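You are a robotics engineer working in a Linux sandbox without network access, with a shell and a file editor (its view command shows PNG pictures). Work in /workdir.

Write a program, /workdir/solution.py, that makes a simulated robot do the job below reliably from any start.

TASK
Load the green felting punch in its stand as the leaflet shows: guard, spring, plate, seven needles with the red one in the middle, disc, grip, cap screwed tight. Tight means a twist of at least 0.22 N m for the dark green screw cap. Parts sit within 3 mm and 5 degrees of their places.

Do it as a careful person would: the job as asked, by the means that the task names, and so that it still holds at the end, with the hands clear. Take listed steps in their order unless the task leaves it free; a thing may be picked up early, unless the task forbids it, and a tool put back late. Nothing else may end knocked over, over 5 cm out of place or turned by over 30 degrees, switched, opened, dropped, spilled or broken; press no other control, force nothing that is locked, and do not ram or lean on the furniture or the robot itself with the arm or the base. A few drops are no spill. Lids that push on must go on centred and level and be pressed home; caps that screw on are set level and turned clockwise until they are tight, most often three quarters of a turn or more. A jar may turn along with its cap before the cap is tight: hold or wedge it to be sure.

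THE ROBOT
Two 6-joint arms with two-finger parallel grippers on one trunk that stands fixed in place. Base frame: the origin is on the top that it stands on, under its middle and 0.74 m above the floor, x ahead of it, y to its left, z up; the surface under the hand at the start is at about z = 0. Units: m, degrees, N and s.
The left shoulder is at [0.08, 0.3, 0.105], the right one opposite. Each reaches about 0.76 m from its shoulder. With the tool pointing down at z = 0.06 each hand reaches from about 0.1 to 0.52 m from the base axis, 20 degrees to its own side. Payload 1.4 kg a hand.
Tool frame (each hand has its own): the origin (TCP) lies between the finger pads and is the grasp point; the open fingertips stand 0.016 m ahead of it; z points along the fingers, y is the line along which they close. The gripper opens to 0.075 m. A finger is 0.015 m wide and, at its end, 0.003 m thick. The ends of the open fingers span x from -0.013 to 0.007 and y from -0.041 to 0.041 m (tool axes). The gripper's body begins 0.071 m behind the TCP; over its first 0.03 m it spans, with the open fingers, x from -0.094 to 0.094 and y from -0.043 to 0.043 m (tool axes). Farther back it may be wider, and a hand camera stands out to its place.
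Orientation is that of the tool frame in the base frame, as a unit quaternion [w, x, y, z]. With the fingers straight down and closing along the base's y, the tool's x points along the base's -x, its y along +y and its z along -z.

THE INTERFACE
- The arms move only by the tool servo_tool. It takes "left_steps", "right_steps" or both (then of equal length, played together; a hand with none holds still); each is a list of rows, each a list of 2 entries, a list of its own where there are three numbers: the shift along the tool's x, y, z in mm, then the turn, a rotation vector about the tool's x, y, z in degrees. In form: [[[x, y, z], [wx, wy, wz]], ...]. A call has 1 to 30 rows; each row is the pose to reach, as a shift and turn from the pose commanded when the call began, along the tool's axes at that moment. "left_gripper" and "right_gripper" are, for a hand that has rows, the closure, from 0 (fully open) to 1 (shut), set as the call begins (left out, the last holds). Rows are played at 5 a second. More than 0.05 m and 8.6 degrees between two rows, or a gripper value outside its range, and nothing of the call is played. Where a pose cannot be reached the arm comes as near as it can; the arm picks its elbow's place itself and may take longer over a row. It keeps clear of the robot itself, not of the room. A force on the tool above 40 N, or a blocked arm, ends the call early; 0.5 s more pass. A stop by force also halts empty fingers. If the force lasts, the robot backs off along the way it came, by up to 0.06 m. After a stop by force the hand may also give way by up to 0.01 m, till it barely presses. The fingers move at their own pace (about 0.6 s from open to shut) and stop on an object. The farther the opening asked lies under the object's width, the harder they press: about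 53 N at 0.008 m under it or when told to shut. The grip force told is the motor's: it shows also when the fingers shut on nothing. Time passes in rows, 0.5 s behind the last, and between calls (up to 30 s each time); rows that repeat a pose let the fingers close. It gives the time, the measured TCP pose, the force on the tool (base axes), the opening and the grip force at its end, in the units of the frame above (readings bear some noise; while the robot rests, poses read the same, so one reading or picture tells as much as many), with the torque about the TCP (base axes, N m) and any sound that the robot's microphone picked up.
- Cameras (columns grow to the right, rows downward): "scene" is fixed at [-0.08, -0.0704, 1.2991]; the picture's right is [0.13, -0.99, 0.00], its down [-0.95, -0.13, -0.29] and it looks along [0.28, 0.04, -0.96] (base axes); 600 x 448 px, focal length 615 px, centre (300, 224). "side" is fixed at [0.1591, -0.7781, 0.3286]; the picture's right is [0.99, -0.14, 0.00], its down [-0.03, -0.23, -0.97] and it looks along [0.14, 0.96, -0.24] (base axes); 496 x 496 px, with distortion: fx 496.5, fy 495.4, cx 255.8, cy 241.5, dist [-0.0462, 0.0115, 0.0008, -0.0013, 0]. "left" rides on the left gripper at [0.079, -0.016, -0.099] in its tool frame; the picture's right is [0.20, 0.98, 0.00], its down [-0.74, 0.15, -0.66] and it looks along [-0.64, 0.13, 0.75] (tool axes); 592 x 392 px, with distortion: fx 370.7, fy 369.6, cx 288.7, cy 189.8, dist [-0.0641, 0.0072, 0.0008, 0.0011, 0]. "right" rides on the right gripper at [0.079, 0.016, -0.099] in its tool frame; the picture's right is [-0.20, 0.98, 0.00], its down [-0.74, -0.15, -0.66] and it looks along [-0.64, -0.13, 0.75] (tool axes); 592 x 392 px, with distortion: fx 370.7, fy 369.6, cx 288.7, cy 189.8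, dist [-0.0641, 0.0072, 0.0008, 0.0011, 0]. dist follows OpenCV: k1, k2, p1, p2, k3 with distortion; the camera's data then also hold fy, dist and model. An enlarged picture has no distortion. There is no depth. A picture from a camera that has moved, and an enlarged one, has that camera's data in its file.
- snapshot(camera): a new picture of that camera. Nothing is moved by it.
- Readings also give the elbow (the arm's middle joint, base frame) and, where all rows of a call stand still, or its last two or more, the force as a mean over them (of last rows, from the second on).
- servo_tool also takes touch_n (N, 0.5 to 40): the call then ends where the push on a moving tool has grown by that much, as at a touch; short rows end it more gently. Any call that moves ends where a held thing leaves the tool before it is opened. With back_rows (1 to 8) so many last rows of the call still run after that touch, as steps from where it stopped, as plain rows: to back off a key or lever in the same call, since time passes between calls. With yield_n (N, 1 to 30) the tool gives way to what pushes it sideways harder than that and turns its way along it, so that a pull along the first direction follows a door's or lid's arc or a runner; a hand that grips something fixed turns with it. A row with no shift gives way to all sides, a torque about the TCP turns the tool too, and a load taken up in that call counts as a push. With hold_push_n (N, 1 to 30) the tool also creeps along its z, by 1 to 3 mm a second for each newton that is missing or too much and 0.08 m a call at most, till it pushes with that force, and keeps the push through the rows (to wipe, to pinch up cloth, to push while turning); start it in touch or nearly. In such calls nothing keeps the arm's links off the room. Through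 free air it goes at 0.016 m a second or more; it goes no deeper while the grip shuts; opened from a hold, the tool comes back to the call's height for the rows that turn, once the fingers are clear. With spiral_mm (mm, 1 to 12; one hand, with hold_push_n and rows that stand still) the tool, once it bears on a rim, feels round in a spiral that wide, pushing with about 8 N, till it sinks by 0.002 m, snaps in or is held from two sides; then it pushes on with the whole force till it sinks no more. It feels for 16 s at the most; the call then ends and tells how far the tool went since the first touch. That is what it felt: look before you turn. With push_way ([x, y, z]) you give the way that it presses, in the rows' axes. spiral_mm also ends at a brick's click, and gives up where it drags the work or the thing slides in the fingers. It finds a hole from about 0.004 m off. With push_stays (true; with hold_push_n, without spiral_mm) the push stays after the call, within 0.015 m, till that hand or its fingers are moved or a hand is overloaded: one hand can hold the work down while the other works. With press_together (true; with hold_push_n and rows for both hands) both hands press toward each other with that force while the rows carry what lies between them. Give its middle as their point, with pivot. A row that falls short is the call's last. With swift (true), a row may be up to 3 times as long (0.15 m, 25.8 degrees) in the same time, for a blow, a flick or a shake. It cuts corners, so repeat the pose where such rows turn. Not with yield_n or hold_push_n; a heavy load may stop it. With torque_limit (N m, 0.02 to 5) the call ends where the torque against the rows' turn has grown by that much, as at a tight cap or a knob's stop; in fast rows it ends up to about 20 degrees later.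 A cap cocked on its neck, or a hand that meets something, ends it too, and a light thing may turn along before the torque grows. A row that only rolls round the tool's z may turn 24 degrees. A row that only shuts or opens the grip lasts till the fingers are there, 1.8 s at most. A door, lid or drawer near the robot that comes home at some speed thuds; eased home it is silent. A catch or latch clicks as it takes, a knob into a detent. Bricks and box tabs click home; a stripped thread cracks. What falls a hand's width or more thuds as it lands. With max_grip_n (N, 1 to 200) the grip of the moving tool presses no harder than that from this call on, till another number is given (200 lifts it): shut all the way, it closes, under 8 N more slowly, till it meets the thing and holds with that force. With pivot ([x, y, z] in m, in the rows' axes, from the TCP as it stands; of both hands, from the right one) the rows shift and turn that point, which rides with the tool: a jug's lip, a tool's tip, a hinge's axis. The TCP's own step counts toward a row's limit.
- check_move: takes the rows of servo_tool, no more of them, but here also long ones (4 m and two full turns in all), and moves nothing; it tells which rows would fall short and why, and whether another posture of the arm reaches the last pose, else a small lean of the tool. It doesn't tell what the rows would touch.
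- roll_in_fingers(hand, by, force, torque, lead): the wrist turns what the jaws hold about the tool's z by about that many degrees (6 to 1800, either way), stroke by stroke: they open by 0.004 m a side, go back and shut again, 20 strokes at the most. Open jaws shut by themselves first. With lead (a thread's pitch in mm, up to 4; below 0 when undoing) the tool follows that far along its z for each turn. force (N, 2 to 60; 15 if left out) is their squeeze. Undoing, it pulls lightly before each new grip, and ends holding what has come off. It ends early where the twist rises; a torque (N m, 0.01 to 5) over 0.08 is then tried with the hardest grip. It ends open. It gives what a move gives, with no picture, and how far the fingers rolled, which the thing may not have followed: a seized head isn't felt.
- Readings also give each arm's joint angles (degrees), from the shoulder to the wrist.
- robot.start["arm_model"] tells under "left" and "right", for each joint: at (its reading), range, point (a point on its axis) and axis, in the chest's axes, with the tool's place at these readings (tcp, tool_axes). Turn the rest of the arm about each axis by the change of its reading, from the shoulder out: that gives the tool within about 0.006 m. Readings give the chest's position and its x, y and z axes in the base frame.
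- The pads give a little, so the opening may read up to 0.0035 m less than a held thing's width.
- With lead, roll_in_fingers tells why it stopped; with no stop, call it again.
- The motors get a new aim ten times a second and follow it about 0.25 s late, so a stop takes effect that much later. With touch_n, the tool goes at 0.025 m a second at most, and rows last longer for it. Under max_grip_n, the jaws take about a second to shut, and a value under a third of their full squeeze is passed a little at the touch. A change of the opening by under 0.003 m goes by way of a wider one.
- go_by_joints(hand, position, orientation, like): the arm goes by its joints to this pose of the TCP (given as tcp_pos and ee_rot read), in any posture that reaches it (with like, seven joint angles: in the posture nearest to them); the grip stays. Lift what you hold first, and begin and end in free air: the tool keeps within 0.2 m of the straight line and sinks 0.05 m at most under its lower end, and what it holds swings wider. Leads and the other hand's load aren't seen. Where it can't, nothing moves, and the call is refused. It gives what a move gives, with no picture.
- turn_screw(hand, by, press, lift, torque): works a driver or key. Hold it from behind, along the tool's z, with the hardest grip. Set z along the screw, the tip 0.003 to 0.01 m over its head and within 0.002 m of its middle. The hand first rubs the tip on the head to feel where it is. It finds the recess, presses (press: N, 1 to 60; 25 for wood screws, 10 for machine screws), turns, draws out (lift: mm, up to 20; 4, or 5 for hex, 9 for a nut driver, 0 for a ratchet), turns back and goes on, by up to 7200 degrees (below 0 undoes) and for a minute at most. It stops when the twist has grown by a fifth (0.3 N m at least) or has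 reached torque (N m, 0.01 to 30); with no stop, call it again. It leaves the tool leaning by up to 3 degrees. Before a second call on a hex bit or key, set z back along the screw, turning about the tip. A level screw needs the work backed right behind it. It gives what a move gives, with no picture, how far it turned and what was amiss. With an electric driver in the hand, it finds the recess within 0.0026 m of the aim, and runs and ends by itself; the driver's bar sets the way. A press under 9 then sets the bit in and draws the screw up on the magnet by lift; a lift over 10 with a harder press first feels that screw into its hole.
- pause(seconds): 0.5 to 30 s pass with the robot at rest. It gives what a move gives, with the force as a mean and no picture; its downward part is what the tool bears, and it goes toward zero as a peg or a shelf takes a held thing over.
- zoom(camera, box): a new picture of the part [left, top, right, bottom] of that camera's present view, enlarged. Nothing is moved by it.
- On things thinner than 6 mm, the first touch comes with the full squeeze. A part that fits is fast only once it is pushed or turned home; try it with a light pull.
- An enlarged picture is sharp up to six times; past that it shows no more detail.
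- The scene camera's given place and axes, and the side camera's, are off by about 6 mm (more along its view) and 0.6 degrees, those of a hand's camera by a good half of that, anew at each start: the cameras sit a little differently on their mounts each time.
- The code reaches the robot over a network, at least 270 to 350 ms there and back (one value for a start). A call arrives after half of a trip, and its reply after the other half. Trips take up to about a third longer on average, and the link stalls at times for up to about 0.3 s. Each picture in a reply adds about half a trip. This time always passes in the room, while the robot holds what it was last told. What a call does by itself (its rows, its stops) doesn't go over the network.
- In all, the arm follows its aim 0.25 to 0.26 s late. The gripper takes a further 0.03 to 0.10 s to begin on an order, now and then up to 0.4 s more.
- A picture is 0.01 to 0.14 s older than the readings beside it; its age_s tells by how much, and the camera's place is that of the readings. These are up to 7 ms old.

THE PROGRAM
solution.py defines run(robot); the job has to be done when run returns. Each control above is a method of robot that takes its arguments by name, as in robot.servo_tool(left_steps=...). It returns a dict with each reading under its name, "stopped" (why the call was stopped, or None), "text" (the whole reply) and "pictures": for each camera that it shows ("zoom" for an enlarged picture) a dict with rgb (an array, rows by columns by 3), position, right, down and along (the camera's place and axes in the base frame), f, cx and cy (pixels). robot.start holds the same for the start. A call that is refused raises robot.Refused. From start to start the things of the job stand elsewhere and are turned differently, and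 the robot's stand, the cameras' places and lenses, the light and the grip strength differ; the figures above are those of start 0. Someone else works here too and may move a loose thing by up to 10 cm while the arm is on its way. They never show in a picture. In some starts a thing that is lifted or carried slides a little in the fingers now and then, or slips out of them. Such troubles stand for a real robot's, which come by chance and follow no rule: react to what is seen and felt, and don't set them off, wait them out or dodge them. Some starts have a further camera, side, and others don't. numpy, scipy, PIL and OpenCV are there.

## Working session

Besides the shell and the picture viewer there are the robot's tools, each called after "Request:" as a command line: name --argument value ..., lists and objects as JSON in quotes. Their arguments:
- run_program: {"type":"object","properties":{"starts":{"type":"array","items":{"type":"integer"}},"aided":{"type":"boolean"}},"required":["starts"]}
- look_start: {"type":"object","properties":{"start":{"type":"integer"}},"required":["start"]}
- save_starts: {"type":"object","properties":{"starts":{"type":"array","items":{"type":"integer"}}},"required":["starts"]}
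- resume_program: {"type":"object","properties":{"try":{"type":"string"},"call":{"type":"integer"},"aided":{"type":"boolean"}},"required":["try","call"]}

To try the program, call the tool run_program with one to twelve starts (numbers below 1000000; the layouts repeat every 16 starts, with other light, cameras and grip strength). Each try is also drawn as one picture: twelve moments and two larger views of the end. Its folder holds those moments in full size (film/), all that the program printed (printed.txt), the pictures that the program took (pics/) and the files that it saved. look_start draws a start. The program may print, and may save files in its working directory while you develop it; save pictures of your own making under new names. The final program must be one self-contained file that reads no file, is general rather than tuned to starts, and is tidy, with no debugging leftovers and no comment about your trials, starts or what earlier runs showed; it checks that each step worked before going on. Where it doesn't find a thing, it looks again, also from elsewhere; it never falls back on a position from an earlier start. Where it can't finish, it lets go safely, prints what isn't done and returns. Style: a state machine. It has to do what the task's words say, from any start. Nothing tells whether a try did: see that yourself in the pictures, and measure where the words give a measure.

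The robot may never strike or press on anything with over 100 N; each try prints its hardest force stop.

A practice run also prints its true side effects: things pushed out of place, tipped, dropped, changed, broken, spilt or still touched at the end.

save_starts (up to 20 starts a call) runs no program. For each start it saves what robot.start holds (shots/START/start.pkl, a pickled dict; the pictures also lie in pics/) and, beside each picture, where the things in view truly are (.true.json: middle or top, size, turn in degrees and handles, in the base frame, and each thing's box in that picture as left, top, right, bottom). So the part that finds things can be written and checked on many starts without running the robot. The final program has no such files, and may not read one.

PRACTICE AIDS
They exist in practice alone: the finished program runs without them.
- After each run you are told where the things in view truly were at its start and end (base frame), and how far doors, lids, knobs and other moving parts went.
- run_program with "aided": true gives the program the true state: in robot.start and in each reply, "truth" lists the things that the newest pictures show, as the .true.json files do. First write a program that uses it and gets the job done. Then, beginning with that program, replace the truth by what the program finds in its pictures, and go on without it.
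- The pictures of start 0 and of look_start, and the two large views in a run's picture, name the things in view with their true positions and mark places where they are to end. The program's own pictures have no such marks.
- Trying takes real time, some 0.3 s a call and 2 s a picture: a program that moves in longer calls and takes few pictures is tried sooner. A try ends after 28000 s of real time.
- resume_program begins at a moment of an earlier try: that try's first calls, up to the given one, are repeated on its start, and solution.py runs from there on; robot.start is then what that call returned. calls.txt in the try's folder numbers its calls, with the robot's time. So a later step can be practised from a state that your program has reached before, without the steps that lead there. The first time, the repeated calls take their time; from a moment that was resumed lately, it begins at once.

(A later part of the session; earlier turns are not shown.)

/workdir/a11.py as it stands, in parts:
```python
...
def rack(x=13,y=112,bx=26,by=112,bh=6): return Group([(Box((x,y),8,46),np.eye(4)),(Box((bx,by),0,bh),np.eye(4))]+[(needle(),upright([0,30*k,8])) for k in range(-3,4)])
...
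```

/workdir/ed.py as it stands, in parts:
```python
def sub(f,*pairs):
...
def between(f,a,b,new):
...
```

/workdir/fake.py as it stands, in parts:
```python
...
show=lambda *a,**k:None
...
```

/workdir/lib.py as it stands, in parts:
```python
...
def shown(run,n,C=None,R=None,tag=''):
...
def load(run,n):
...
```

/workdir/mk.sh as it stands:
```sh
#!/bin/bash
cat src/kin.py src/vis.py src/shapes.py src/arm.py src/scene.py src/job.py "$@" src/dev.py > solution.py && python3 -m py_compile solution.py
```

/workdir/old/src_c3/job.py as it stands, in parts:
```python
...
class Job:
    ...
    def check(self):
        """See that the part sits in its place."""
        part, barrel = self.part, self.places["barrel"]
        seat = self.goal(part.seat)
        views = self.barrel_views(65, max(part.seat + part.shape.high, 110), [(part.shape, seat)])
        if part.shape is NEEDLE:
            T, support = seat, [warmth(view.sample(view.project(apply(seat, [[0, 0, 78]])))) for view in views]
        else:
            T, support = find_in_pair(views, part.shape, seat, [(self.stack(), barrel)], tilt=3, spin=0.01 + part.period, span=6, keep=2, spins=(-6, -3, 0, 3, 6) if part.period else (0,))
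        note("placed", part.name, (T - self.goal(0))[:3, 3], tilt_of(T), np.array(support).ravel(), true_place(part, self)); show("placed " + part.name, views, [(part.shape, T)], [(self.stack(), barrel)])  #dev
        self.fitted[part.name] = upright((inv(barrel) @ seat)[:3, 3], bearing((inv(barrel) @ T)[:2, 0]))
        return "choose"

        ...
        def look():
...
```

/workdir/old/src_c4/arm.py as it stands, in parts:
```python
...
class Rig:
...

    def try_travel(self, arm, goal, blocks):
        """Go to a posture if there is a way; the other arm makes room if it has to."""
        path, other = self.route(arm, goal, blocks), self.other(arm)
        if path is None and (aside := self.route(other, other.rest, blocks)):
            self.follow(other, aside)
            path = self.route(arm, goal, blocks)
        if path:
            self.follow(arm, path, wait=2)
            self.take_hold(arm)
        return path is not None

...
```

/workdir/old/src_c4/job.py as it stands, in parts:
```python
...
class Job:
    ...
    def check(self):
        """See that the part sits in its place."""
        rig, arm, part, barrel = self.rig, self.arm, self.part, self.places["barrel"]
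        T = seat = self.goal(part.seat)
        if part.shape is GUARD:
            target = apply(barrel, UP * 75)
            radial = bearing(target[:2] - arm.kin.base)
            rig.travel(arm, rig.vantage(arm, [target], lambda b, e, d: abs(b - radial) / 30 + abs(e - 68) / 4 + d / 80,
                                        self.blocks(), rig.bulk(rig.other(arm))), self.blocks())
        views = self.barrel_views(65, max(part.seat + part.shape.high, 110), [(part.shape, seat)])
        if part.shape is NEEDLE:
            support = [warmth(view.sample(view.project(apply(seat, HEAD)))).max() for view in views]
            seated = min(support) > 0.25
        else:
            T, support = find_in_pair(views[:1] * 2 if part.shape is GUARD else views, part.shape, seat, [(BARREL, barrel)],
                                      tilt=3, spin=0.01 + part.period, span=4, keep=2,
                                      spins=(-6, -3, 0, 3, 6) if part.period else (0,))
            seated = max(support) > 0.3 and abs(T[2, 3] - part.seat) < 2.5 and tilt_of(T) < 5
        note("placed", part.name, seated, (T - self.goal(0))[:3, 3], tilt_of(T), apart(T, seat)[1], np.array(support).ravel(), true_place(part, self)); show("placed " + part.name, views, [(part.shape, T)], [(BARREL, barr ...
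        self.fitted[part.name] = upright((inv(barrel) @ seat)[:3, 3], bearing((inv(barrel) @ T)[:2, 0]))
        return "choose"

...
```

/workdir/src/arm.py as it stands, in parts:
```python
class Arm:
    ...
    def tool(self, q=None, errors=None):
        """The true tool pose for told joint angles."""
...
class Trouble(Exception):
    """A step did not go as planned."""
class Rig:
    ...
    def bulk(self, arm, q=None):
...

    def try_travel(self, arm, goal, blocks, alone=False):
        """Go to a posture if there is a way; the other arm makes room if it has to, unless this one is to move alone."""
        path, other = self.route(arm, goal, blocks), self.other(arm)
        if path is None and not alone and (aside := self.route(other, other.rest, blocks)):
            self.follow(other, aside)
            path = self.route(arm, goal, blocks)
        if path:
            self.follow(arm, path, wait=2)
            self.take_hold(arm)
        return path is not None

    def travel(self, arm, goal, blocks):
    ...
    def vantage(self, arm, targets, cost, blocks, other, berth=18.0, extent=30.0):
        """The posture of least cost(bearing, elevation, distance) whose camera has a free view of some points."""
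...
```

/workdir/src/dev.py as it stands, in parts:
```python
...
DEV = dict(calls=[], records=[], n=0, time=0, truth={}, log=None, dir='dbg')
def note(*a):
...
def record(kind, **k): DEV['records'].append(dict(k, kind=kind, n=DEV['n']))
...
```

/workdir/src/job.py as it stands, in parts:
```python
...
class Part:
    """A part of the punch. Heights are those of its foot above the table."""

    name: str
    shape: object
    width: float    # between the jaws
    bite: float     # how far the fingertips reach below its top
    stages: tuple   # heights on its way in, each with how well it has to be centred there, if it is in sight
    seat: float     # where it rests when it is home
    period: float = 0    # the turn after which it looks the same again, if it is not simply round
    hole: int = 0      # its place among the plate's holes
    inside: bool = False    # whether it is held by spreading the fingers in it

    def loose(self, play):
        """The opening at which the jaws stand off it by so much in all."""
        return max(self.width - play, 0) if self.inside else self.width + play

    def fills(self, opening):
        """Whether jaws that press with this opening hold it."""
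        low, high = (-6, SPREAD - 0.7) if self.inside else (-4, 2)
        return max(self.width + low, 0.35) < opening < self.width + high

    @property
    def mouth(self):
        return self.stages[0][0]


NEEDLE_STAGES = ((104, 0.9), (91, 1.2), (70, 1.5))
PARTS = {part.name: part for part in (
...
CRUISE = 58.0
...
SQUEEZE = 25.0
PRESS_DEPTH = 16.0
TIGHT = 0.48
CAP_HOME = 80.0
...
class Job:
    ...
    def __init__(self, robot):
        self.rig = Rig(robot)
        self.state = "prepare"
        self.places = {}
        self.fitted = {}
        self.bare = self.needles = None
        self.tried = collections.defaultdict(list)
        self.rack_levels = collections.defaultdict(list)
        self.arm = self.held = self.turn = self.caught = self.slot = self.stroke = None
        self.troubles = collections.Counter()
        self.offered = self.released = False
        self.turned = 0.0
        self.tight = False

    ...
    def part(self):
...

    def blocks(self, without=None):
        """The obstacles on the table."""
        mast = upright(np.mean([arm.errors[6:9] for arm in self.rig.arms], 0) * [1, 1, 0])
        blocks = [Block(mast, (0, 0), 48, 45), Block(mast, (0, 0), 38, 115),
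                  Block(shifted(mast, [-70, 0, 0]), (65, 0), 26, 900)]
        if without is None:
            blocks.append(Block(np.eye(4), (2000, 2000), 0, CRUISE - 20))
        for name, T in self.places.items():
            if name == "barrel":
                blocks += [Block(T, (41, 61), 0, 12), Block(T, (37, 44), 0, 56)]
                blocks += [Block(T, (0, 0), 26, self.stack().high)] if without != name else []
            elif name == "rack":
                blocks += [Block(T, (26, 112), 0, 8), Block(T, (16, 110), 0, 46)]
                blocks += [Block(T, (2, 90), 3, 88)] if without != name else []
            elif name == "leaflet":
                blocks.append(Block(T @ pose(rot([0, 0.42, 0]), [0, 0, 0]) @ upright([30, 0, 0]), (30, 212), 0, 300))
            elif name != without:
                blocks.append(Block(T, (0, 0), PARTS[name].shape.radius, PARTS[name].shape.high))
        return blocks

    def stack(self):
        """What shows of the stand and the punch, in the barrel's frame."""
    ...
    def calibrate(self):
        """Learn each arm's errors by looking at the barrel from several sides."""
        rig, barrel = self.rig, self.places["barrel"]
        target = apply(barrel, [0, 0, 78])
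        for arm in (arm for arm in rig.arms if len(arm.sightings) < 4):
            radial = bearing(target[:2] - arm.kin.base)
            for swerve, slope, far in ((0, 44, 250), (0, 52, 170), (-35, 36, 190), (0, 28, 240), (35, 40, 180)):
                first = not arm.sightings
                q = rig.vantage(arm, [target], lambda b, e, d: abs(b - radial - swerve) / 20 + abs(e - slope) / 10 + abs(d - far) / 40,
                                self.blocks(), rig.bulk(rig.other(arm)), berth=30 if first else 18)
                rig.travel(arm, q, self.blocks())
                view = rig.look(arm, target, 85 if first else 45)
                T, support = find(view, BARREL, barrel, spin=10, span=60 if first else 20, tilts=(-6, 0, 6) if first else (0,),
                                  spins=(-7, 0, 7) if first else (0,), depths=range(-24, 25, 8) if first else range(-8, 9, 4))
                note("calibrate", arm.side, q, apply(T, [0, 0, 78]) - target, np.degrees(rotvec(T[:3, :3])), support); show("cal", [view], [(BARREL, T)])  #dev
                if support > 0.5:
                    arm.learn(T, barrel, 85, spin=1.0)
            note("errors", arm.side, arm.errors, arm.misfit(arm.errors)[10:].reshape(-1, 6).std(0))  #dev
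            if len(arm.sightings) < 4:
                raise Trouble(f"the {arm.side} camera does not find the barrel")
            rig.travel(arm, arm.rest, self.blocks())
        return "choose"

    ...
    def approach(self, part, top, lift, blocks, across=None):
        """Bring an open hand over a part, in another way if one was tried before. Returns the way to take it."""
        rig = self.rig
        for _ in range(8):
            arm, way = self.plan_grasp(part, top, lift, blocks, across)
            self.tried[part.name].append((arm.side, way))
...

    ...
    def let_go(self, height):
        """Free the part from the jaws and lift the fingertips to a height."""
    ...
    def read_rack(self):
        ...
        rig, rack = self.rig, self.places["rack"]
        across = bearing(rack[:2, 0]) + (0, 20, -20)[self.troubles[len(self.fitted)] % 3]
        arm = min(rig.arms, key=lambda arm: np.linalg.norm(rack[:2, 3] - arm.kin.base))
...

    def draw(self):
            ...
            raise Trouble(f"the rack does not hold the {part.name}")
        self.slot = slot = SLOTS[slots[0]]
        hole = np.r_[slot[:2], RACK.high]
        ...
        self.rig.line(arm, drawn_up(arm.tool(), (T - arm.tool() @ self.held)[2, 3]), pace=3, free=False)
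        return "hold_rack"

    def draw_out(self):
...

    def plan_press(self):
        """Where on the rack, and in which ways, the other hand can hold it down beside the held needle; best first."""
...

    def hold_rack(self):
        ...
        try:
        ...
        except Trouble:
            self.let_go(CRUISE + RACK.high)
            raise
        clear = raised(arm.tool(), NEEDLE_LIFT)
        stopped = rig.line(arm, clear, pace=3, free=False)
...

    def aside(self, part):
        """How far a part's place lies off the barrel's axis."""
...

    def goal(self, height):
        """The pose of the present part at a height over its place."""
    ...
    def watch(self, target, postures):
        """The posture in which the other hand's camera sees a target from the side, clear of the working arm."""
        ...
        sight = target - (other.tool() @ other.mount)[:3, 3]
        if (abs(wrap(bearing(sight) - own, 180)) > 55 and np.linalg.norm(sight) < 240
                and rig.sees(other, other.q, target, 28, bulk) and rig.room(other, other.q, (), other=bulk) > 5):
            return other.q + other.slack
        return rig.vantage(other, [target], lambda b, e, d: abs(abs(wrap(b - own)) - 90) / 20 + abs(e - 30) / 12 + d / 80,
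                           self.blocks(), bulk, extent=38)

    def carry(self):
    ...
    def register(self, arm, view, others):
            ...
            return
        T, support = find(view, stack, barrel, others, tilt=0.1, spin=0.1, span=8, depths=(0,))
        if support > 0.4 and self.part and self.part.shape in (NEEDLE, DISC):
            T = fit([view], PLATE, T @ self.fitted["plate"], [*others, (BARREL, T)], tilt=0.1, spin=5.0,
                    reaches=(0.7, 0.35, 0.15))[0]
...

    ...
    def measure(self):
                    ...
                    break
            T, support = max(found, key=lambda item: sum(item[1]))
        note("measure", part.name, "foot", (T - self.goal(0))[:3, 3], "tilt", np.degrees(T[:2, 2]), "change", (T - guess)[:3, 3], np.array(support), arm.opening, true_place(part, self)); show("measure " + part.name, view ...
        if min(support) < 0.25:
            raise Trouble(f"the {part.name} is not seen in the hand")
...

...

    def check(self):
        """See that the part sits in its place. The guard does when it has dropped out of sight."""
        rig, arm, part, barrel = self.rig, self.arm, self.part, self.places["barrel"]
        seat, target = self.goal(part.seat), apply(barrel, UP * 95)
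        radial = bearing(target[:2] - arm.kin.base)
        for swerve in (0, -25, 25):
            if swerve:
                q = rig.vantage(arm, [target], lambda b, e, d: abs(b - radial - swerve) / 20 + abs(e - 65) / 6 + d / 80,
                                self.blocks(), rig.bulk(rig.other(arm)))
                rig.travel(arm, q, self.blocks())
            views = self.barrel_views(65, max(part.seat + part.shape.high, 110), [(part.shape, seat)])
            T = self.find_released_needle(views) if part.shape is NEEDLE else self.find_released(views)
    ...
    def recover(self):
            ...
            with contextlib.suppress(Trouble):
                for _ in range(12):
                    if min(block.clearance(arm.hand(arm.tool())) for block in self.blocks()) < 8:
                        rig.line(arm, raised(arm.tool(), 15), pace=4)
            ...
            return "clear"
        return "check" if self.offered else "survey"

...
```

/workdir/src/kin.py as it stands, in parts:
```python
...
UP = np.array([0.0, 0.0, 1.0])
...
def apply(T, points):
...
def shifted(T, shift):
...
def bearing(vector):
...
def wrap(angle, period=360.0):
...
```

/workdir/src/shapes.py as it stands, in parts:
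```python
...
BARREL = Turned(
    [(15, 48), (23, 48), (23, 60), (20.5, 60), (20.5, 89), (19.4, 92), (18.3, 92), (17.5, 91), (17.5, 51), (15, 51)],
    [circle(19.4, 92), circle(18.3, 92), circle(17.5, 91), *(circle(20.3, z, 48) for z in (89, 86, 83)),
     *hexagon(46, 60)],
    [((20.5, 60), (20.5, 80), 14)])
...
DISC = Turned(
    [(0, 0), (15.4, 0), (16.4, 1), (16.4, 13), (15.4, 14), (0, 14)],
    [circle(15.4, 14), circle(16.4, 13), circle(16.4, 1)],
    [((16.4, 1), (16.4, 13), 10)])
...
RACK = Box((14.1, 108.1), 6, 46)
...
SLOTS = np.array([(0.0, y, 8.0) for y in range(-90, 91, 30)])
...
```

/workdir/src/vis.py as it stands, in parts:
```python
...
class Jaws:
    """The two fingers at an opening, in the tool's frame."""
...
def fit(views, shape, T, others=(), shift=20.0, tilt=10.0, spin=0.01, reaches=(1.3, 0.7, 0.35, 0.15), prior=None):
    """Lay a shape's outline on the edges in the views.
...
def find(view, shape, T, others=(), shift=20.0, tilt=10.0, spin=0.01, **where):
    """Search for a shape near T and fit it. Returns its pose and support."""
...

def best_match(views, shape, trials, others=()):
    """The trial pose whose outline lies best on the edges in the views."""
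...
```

```bash
cd /workdir && cp -r src old/src_024 && python3 - <<'EOF'
from ed import *
f='src/job.py'
between(f,'    def plan_press(self):','    def aside(self, part):','')
sub(f,
('PRESS_DEPTH = 16.0\n',''),
('self.caught = self.slot = self.stroke','self.caught = self.stroke'),
('self.slot = slot = SLOTS[slots[0]]','slot = SLOTS[slots[0]]'),
('''        return "hold_rack"
''','''        self.let_go(CRUISE + RACK.high)
        raise Trouble(f"the {part.name} sticks in the rack")
'''),
('''    def blocks(self, without=None):''','''    @property
    def swerve(self):
        """By how much to vary a camera's bearing, so that a new try does not repeat the last."""
        return (0, 20, -20)[self.troubles[len(self.fitted)] % 3]

    def blocks(self, without=None):'''),
('bearing(rack[:2, 0]) + (0, 20, -20)[self.troubles[len(self.fitted)] % 3]','bearing(rack[:2, 0]) + self.swerve'),
('''berth=30 if first else 18)''','''berth=40 if first else 18)'''),
('''                view = rig.look(arm, target, 85 if first else 45)
                T, support = find(view, BARREL, barrel, spin=10, span=60 if first else 20, tilts=(-6, 0, 6) if first else (0,),
                                  spins=(-7, 0, 7) if first else (0,), depths=range(-24, 25, 8) if first else range(-8, 9, 4))
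''','''                view, T = rig.look(arm, target, 100 if first else 45), barrel
                if first:
                    T = find(view, BARREL, T, spin=10, span=80, tilts=(-6, 0, 6), spins=(-7, 0, 7), depths=range(-32, 33, 8))[0]
                T, support = find(view, BARREL, T, spin=10, span=20, tilts=(-3, 0, 3), spins=(-4, 0, 4), depths=range(-12, 13, 4))
'''),
('for _ in range(8):\n            arm, way','for _ in range(12):\n            arm, way'),
('''        if (abs(wrap(bearing(sight) - own, 180)) > 55 and np.linalg.norm(sight) < 240
''','''        if (not self.swerve and abs(wrap(bearing(sight) - own, 180)) > 55 and np.linalg.norm(sight) < 240
'''),
('''        return rig.vantage(other, [target], lambda b, e, d: abs(abs(wrap(b - own)) - 90) / 20 + abs(e - 30) / 12 + d / 80,
                           self.blocks(), bulk, extent=38)
''','''        across = own + 90 + self.swerve
        return rig.vantage(other, [target], lambda b, e, d: abs(wrap(b - across, 180)) / 20 + abs(e - 30) / 12 + d / 80,
                           self.blocks(), bulk, extent=38)
'''),
('''        T, support = find(view, stack, barrel, others, tilt=0.1, spin=0.1, span=8, depths=(0,))
''','''        T, support = find(view, stack, barrel, others, tilt=0.1, spin=0.1, span=8, depths=(0,))
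        support = loose_support(view, stack, T, others, support)
'''),
('''            T, support = max(found, key=lambda item: sum(item[1]))
''','''            T, support = max(found, key=lambda item: sum(item[1]))
            support = [loose_support(view, shape, T, others, share) for view, share in zip(views, support)]
'''),
('''        seat, target = self.goal(part.seat), apply(barrel, UP * 95)
        radial = bearing(target[:2] - arm.kin.base)
        for swerve in (0, -25, 25):
            if swerve:
                q = rig.vantage(arm, [target], lambda b, e, d: abs(b - radial - swerve) / 20 + abs(e - 65) / 6 + d / 80,
                                self.blocks(), rig.bulk(rig.other(arm)))
                rig.travel(arm, q, self.blocks())
''','''        seat = self.goal(part.seat)
        for swerve in (0, -25, 25):
            if swerve:
                self.peer(swerve)
'''),
('''        rig, arm, part, barrel = self.rig, self.arm, self.part, self.places["barrel"]
        seat = ''','''        part, barrel = self.part, self.places["barrel"]
        seat = '''),
('''    def check(self):''','''    def peer(self, swerve):
        """Bring the working hand's camera over the punch, and the other hand's beside it."""
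        rig, arm, target = self.rig, self.arm, apply(self.places["barrel"], UP * 95)
        other, toward = rig.other(arm), bearing(target[:2] - arm.kin.base) + swerve
        q = rig.vantage(arm, [target], lambda b, e, d: abs(b - toward) / 20 + abs(e - 65) / 6 + d / 80,
                        self.blocks(), rig.bulk(other))
        rig.travel(arm, q, self.blocks())
        rig.travel(other, self.watch(target, [q]), self.blocks())

    def review(self):
        """Look at the punch from new places."""
        self.peer(self.swerve)
        return "check"

    def check(self):'''),
('return "check" if self.offered else "survey"','return "review" if self.offered else "survey"'),
)
sub('src/vis.py',('''def best_match(''','''def loose_support(view, shape, T, others, support):
    """A fit's support, reckoned anew if it is poor: cameras and parts may well be a little off their places."""
    if support > 0.45:
        return support
    return max(support, fit([view], shape, T, others, shift=2, tilt=1.5, spin=0.5)[1][0] - 0.1)


def best_match('''))
EOF
cat ed.py; sed -n 1,30p src/kin.py; cat fake.py
```

```text
def sub(f,*pairs):
    s=open(f).read()
    for a,b in pairs:
        assert a in s,(f,a); s=s.replace(a,b)
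    open(f,'w').write(s)
def between(f,a,b,new):
    s=open(f).read(); i=s.index(a); j=s.index(b,i+1) if b else len(s); open(f,'w').write(s[:i]+new+s[j:])
import collections
import contextlib
import functools
import itertools
from dataclasses import dataclass

import cv2
import numpy as np
from scipy.optimize import least_squares
from scipy.spatial.distance import cdist
from scipy.spatial.transform import Rotation

UP = np.array([0.0, 0.0, 1.0])


def unit(v):
    v = np.asarray(v, float)
    return v / np.linalg.norm(v, axis=-1, keepdims=True)


def rot(vector):
    return Rotation.from_rotvec(vector).as_matrix()


def rotvec(matrix):
    return Rotation.from_matrix(matrix).as_rotvec()


def pose(axes, origin):
    T = np.eye(4)
# dry run: ideal kinematic robot, blank pictures, vision stubbed
import sys,pickle,os,json,glob,time
os.makedirs('/tmp/fake'+sys.argv[1],exist_ok=True); src=open('/workdir/solution.py').read(); os.chdir('/tmp/fake'+sys.argv[1])
exec(compile(src,'/workdir/solution.py','exec'))
class Fake:
    class Refused(Exception): pass
    def __init__(s,st):
        s.start=pickle.load(open(f'/workdir/shots/{st}/start.pkl','rb'))
        s.start['truth']=[t for k in (st%16,st%16+16) for f in glob.glob(f'/workdir/shots/{k}/pics/*.true.json') for t in json.load(open(f))['things']]
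        if st%16 in(1,13): s.start['truth'].append(dict(name='green punch barrel',centre=[.265,.02,.07] if st==1 else [.215,-.03,.07],yaw=-90))
        s.A={h:Arm(h,s.start) for h in('left','right')}; s.T={h:a.kin.forward(a.q) for h,a in s.A.items()}; s.w={h:.075 for h in s.A}; s.t=0
    def reply(s):
        r=dict(stopped=None,text='',time=s.t,truth=[])
        for h,T in s.T.items():
            x,y,z,w=Rotation.from_matrix(T[:3,:3]).as_quat(); r.update({h+'_ee_rot':[w,x,y,z],h+'_tcp_pos':T[:3,3]/1000,h+'_gripper_width':s.w[h],h+'_wrist_force':[0,0,0],h+'_moment':[0,0,0]})
        return r
    def servo_tool(s,**k):
        for h in s.T:
            if h+'_steps' in k: a,b=k[h+'_steps'][-1]; s.T[h]=s.T[h]@pose(rot(np.radians(b)),a); s.t+=.9+.2*len(k[h+'_steps'])
            if h+'_gripper' in k: s.w[h]=.075*(1-k[h+'_gripper']) or s.w[h]-.012
        return s.reply()
    def go_by_joints(s,**k): s.t+=1; return s.reply()
    def check_move(s,**k): s.t+=.3; return dict(text='ok')
    def zoom(s,camera,box):
        p=dict(s.start['pictures'][camera]); s.t+=.5
        if camera in s.T: C=s.T[camera]@s.A[camera].told_mount; p.update(position=C[:3,3]/1000,right=C[:3,0],down=C[:3,1],along=C[:3,2])
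        return dict(pictures=dict(zoom=p),truth=[])
Arm.LAG=Arm.LAG*0+.06; Arm.PLAY=Arm.PLAY*0
find=lambda v,s,T,*a,**k:(T,.9)
find_in_pair=lambda v,s,T,*a,**k:(T,[.9,.9])
fit=lambda v,s,T,*a,**k:(T,[.9]*len(v))
best_match=lambda v,s,trials,*a,**k:trials[len(trials)//2]
find_needle=lambda v,T,*a,**k:(T,[.9]*len(v))
COL=itertools.cycle([0,0,1,0,0,0,0])
needle_colours=lambda *a:np.array([[200,40,40.] if next(COL) else [200,190,40]])
Part.fills=lambda s,o:True; Job.find_released_needle=lambda s,v:s.goal(23)
show=lambda *a,**k:None
def tp(n):
    t=[t for t in f.start['truth'] if t['name']==NAMES[n]]
    return upright(np.array(t[0]['centre'])*[1000,1000,0],t[0]['yaw']+90*(n in('barrel','rack','leaflet')))@upright([-97*(n=='leaflet'),0,0]) if t else None
find_leaflet=lambda v:tp('leaflet'); find_rack=lambda v:tp('rack'); find_round=lambda n,v,ok:tp(n) if ok(tp(n)[:3,3]) else None; find_standing=lambda v,s,T,sp:T
bare_spots=lambda v:TABLE[(TABLE[:,:2]%20==0).all(1),:2]
for st in sys.argv[1:]:
    DEV.update(n=0,log=None); t=time.time(); f=Fake(int(st))
    try: run(f)
    except Trouble as e: print('TROUBLE',e)
    print(st,DEV['n'],round(f.t),round(time.time()-t),' '.join(l.split('plan')[1].strip().replace('needle ','n').replace('left ','L').replace('right ','R').replace(', ',',') for l in open('notes.txt') if 'grasp plan' in l),[l for l in open('notes.txt') if 'TROUBLE' in l][:2])
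```

```bash
cd /workdir && python3 - <<'EOF'
from ed import *
sub('src/arm.py',('def try_travel(self, arm, goal, blocks, alone=False):','def try_travel(self, arm, goal, blocks):'),
('the other arm makes room if it has to, unless this one is to move alone.','the other arm makes room if it has to.'),
('if path is None and not alone and','if path is None and'))
EOF
cat > src/head.py <<'EOF'
"""Load the felting punch in its stand and screw its cap tight.

The scene camera finds the parts. One hand fits each of them while both hand cameras measure it against the barrel,
as the arms' own readings are too rough for that. Job is the state machine; lengths are in mm, angles in degrees,
and poses are 4 x 4 matrices in the base frame.
"""

EOF
cat > final.sh <<'EOF'
#!/bin/bash
cat src/head.py src/kin.py src/vis.py src/shapes.py src/arm.py src/scene.py src/job.py | grep -v '  #dev$' > ${1:-solution.py} && python3 -m py_compile ${1:-solution.py} && ! grep -n 'note(\|show(\|record(\|DEV\|#dev' ${1:-solution.py}
EOF
chmod +x final.sh; ./final.sh /tmp/final.py; wc /tmp/final.py; ./mk.sh; python3 - <<'EOF'
from lib import *
for run,n in (('024_start62',93),('024_start64',519)):
    vs,P=shown(run,n); job=load(run,n); sh=job.part.shape
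    oth=[(job.stack(),job.places['barrel']),(Jaws(job.arm.opening),job.arm.tool())]
    print([round(loose_support(v,sh,P[0],oth,0),2) for v in vs], [round(loose_support(v,sh,shifted(P[0],d),oth,0),2) for v in vs for d in ([8,0,0],[0,8,5],[0,0,12],[20,20,0])])
vs,P=shown('024_start65',495); job=load('024_start65',495); print(loose_support(vs[0],job.stack(),P[0],[(DISC,job.goal(102))],0),[round(loose_support(vs[0],job.stack(),shifted(P[0],d),[(DISC,job.goal(102))],0),2) for d in ([6,0,0],[0,0,3],[0,0,-6],[0,0,9])])
EOF
timeout 500 python3 fake.py 1 10 | tail -4
```

```text
 1917 12225 98008 /tmp/final.py
[0.73, 0.34] [0.04, 0.01, 0.08, 0.17, 0.01, 0.07, 0.11, 0.05]
[0.65, 0.57] [0.09, 0.0, 0.01, 0.06, 0.02, 0.1, 0.12, 0.01]
0.5507148146629334 [0.09, 0.17, 0.19, 0.07]
Not done: tightening the cap
1 770 1129 16 guard 1.06 R(30,20,0) spring 0.04 L(-30,20,0) plate 1.46 L(50,20,0) red n0.71 L(-20,20,0) n1 1.21 L(-20,20,0) n2 0.89 L(-20,20,0) n3 0.49 L(-10,20,0) n4 0.48 L(-10,20,0) n5 0.32 L(0,20,0) n6 0.43 L(0,20,0) disc 0.02 R(40,20,0) grip 0.7 R(30,20,0) cap 0.17 L(-70,20,0) []
Not done: tightening the cap
10 792 1184 20 guard 0.61 L(-90,20,0) spring 0.16 L(-70,20,0) plate 2.52 L(-110,20,0) red n1.84 R(40,20,0) n1 0.82 R(40,20,0) n2 1.42 R(40,20,0) n3 2.48 R(40,20,0) n4 2.91 R(40,20,0) n5 2.63 L(-30,30,0) n6 2.35 L(-30,30,0) disc 19.8 R(-20,-30,-12) disc 0.88 R(-20,20,0) grip 0.24 R(10,20,0) cap 2.16 R(10,20,0) []
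```

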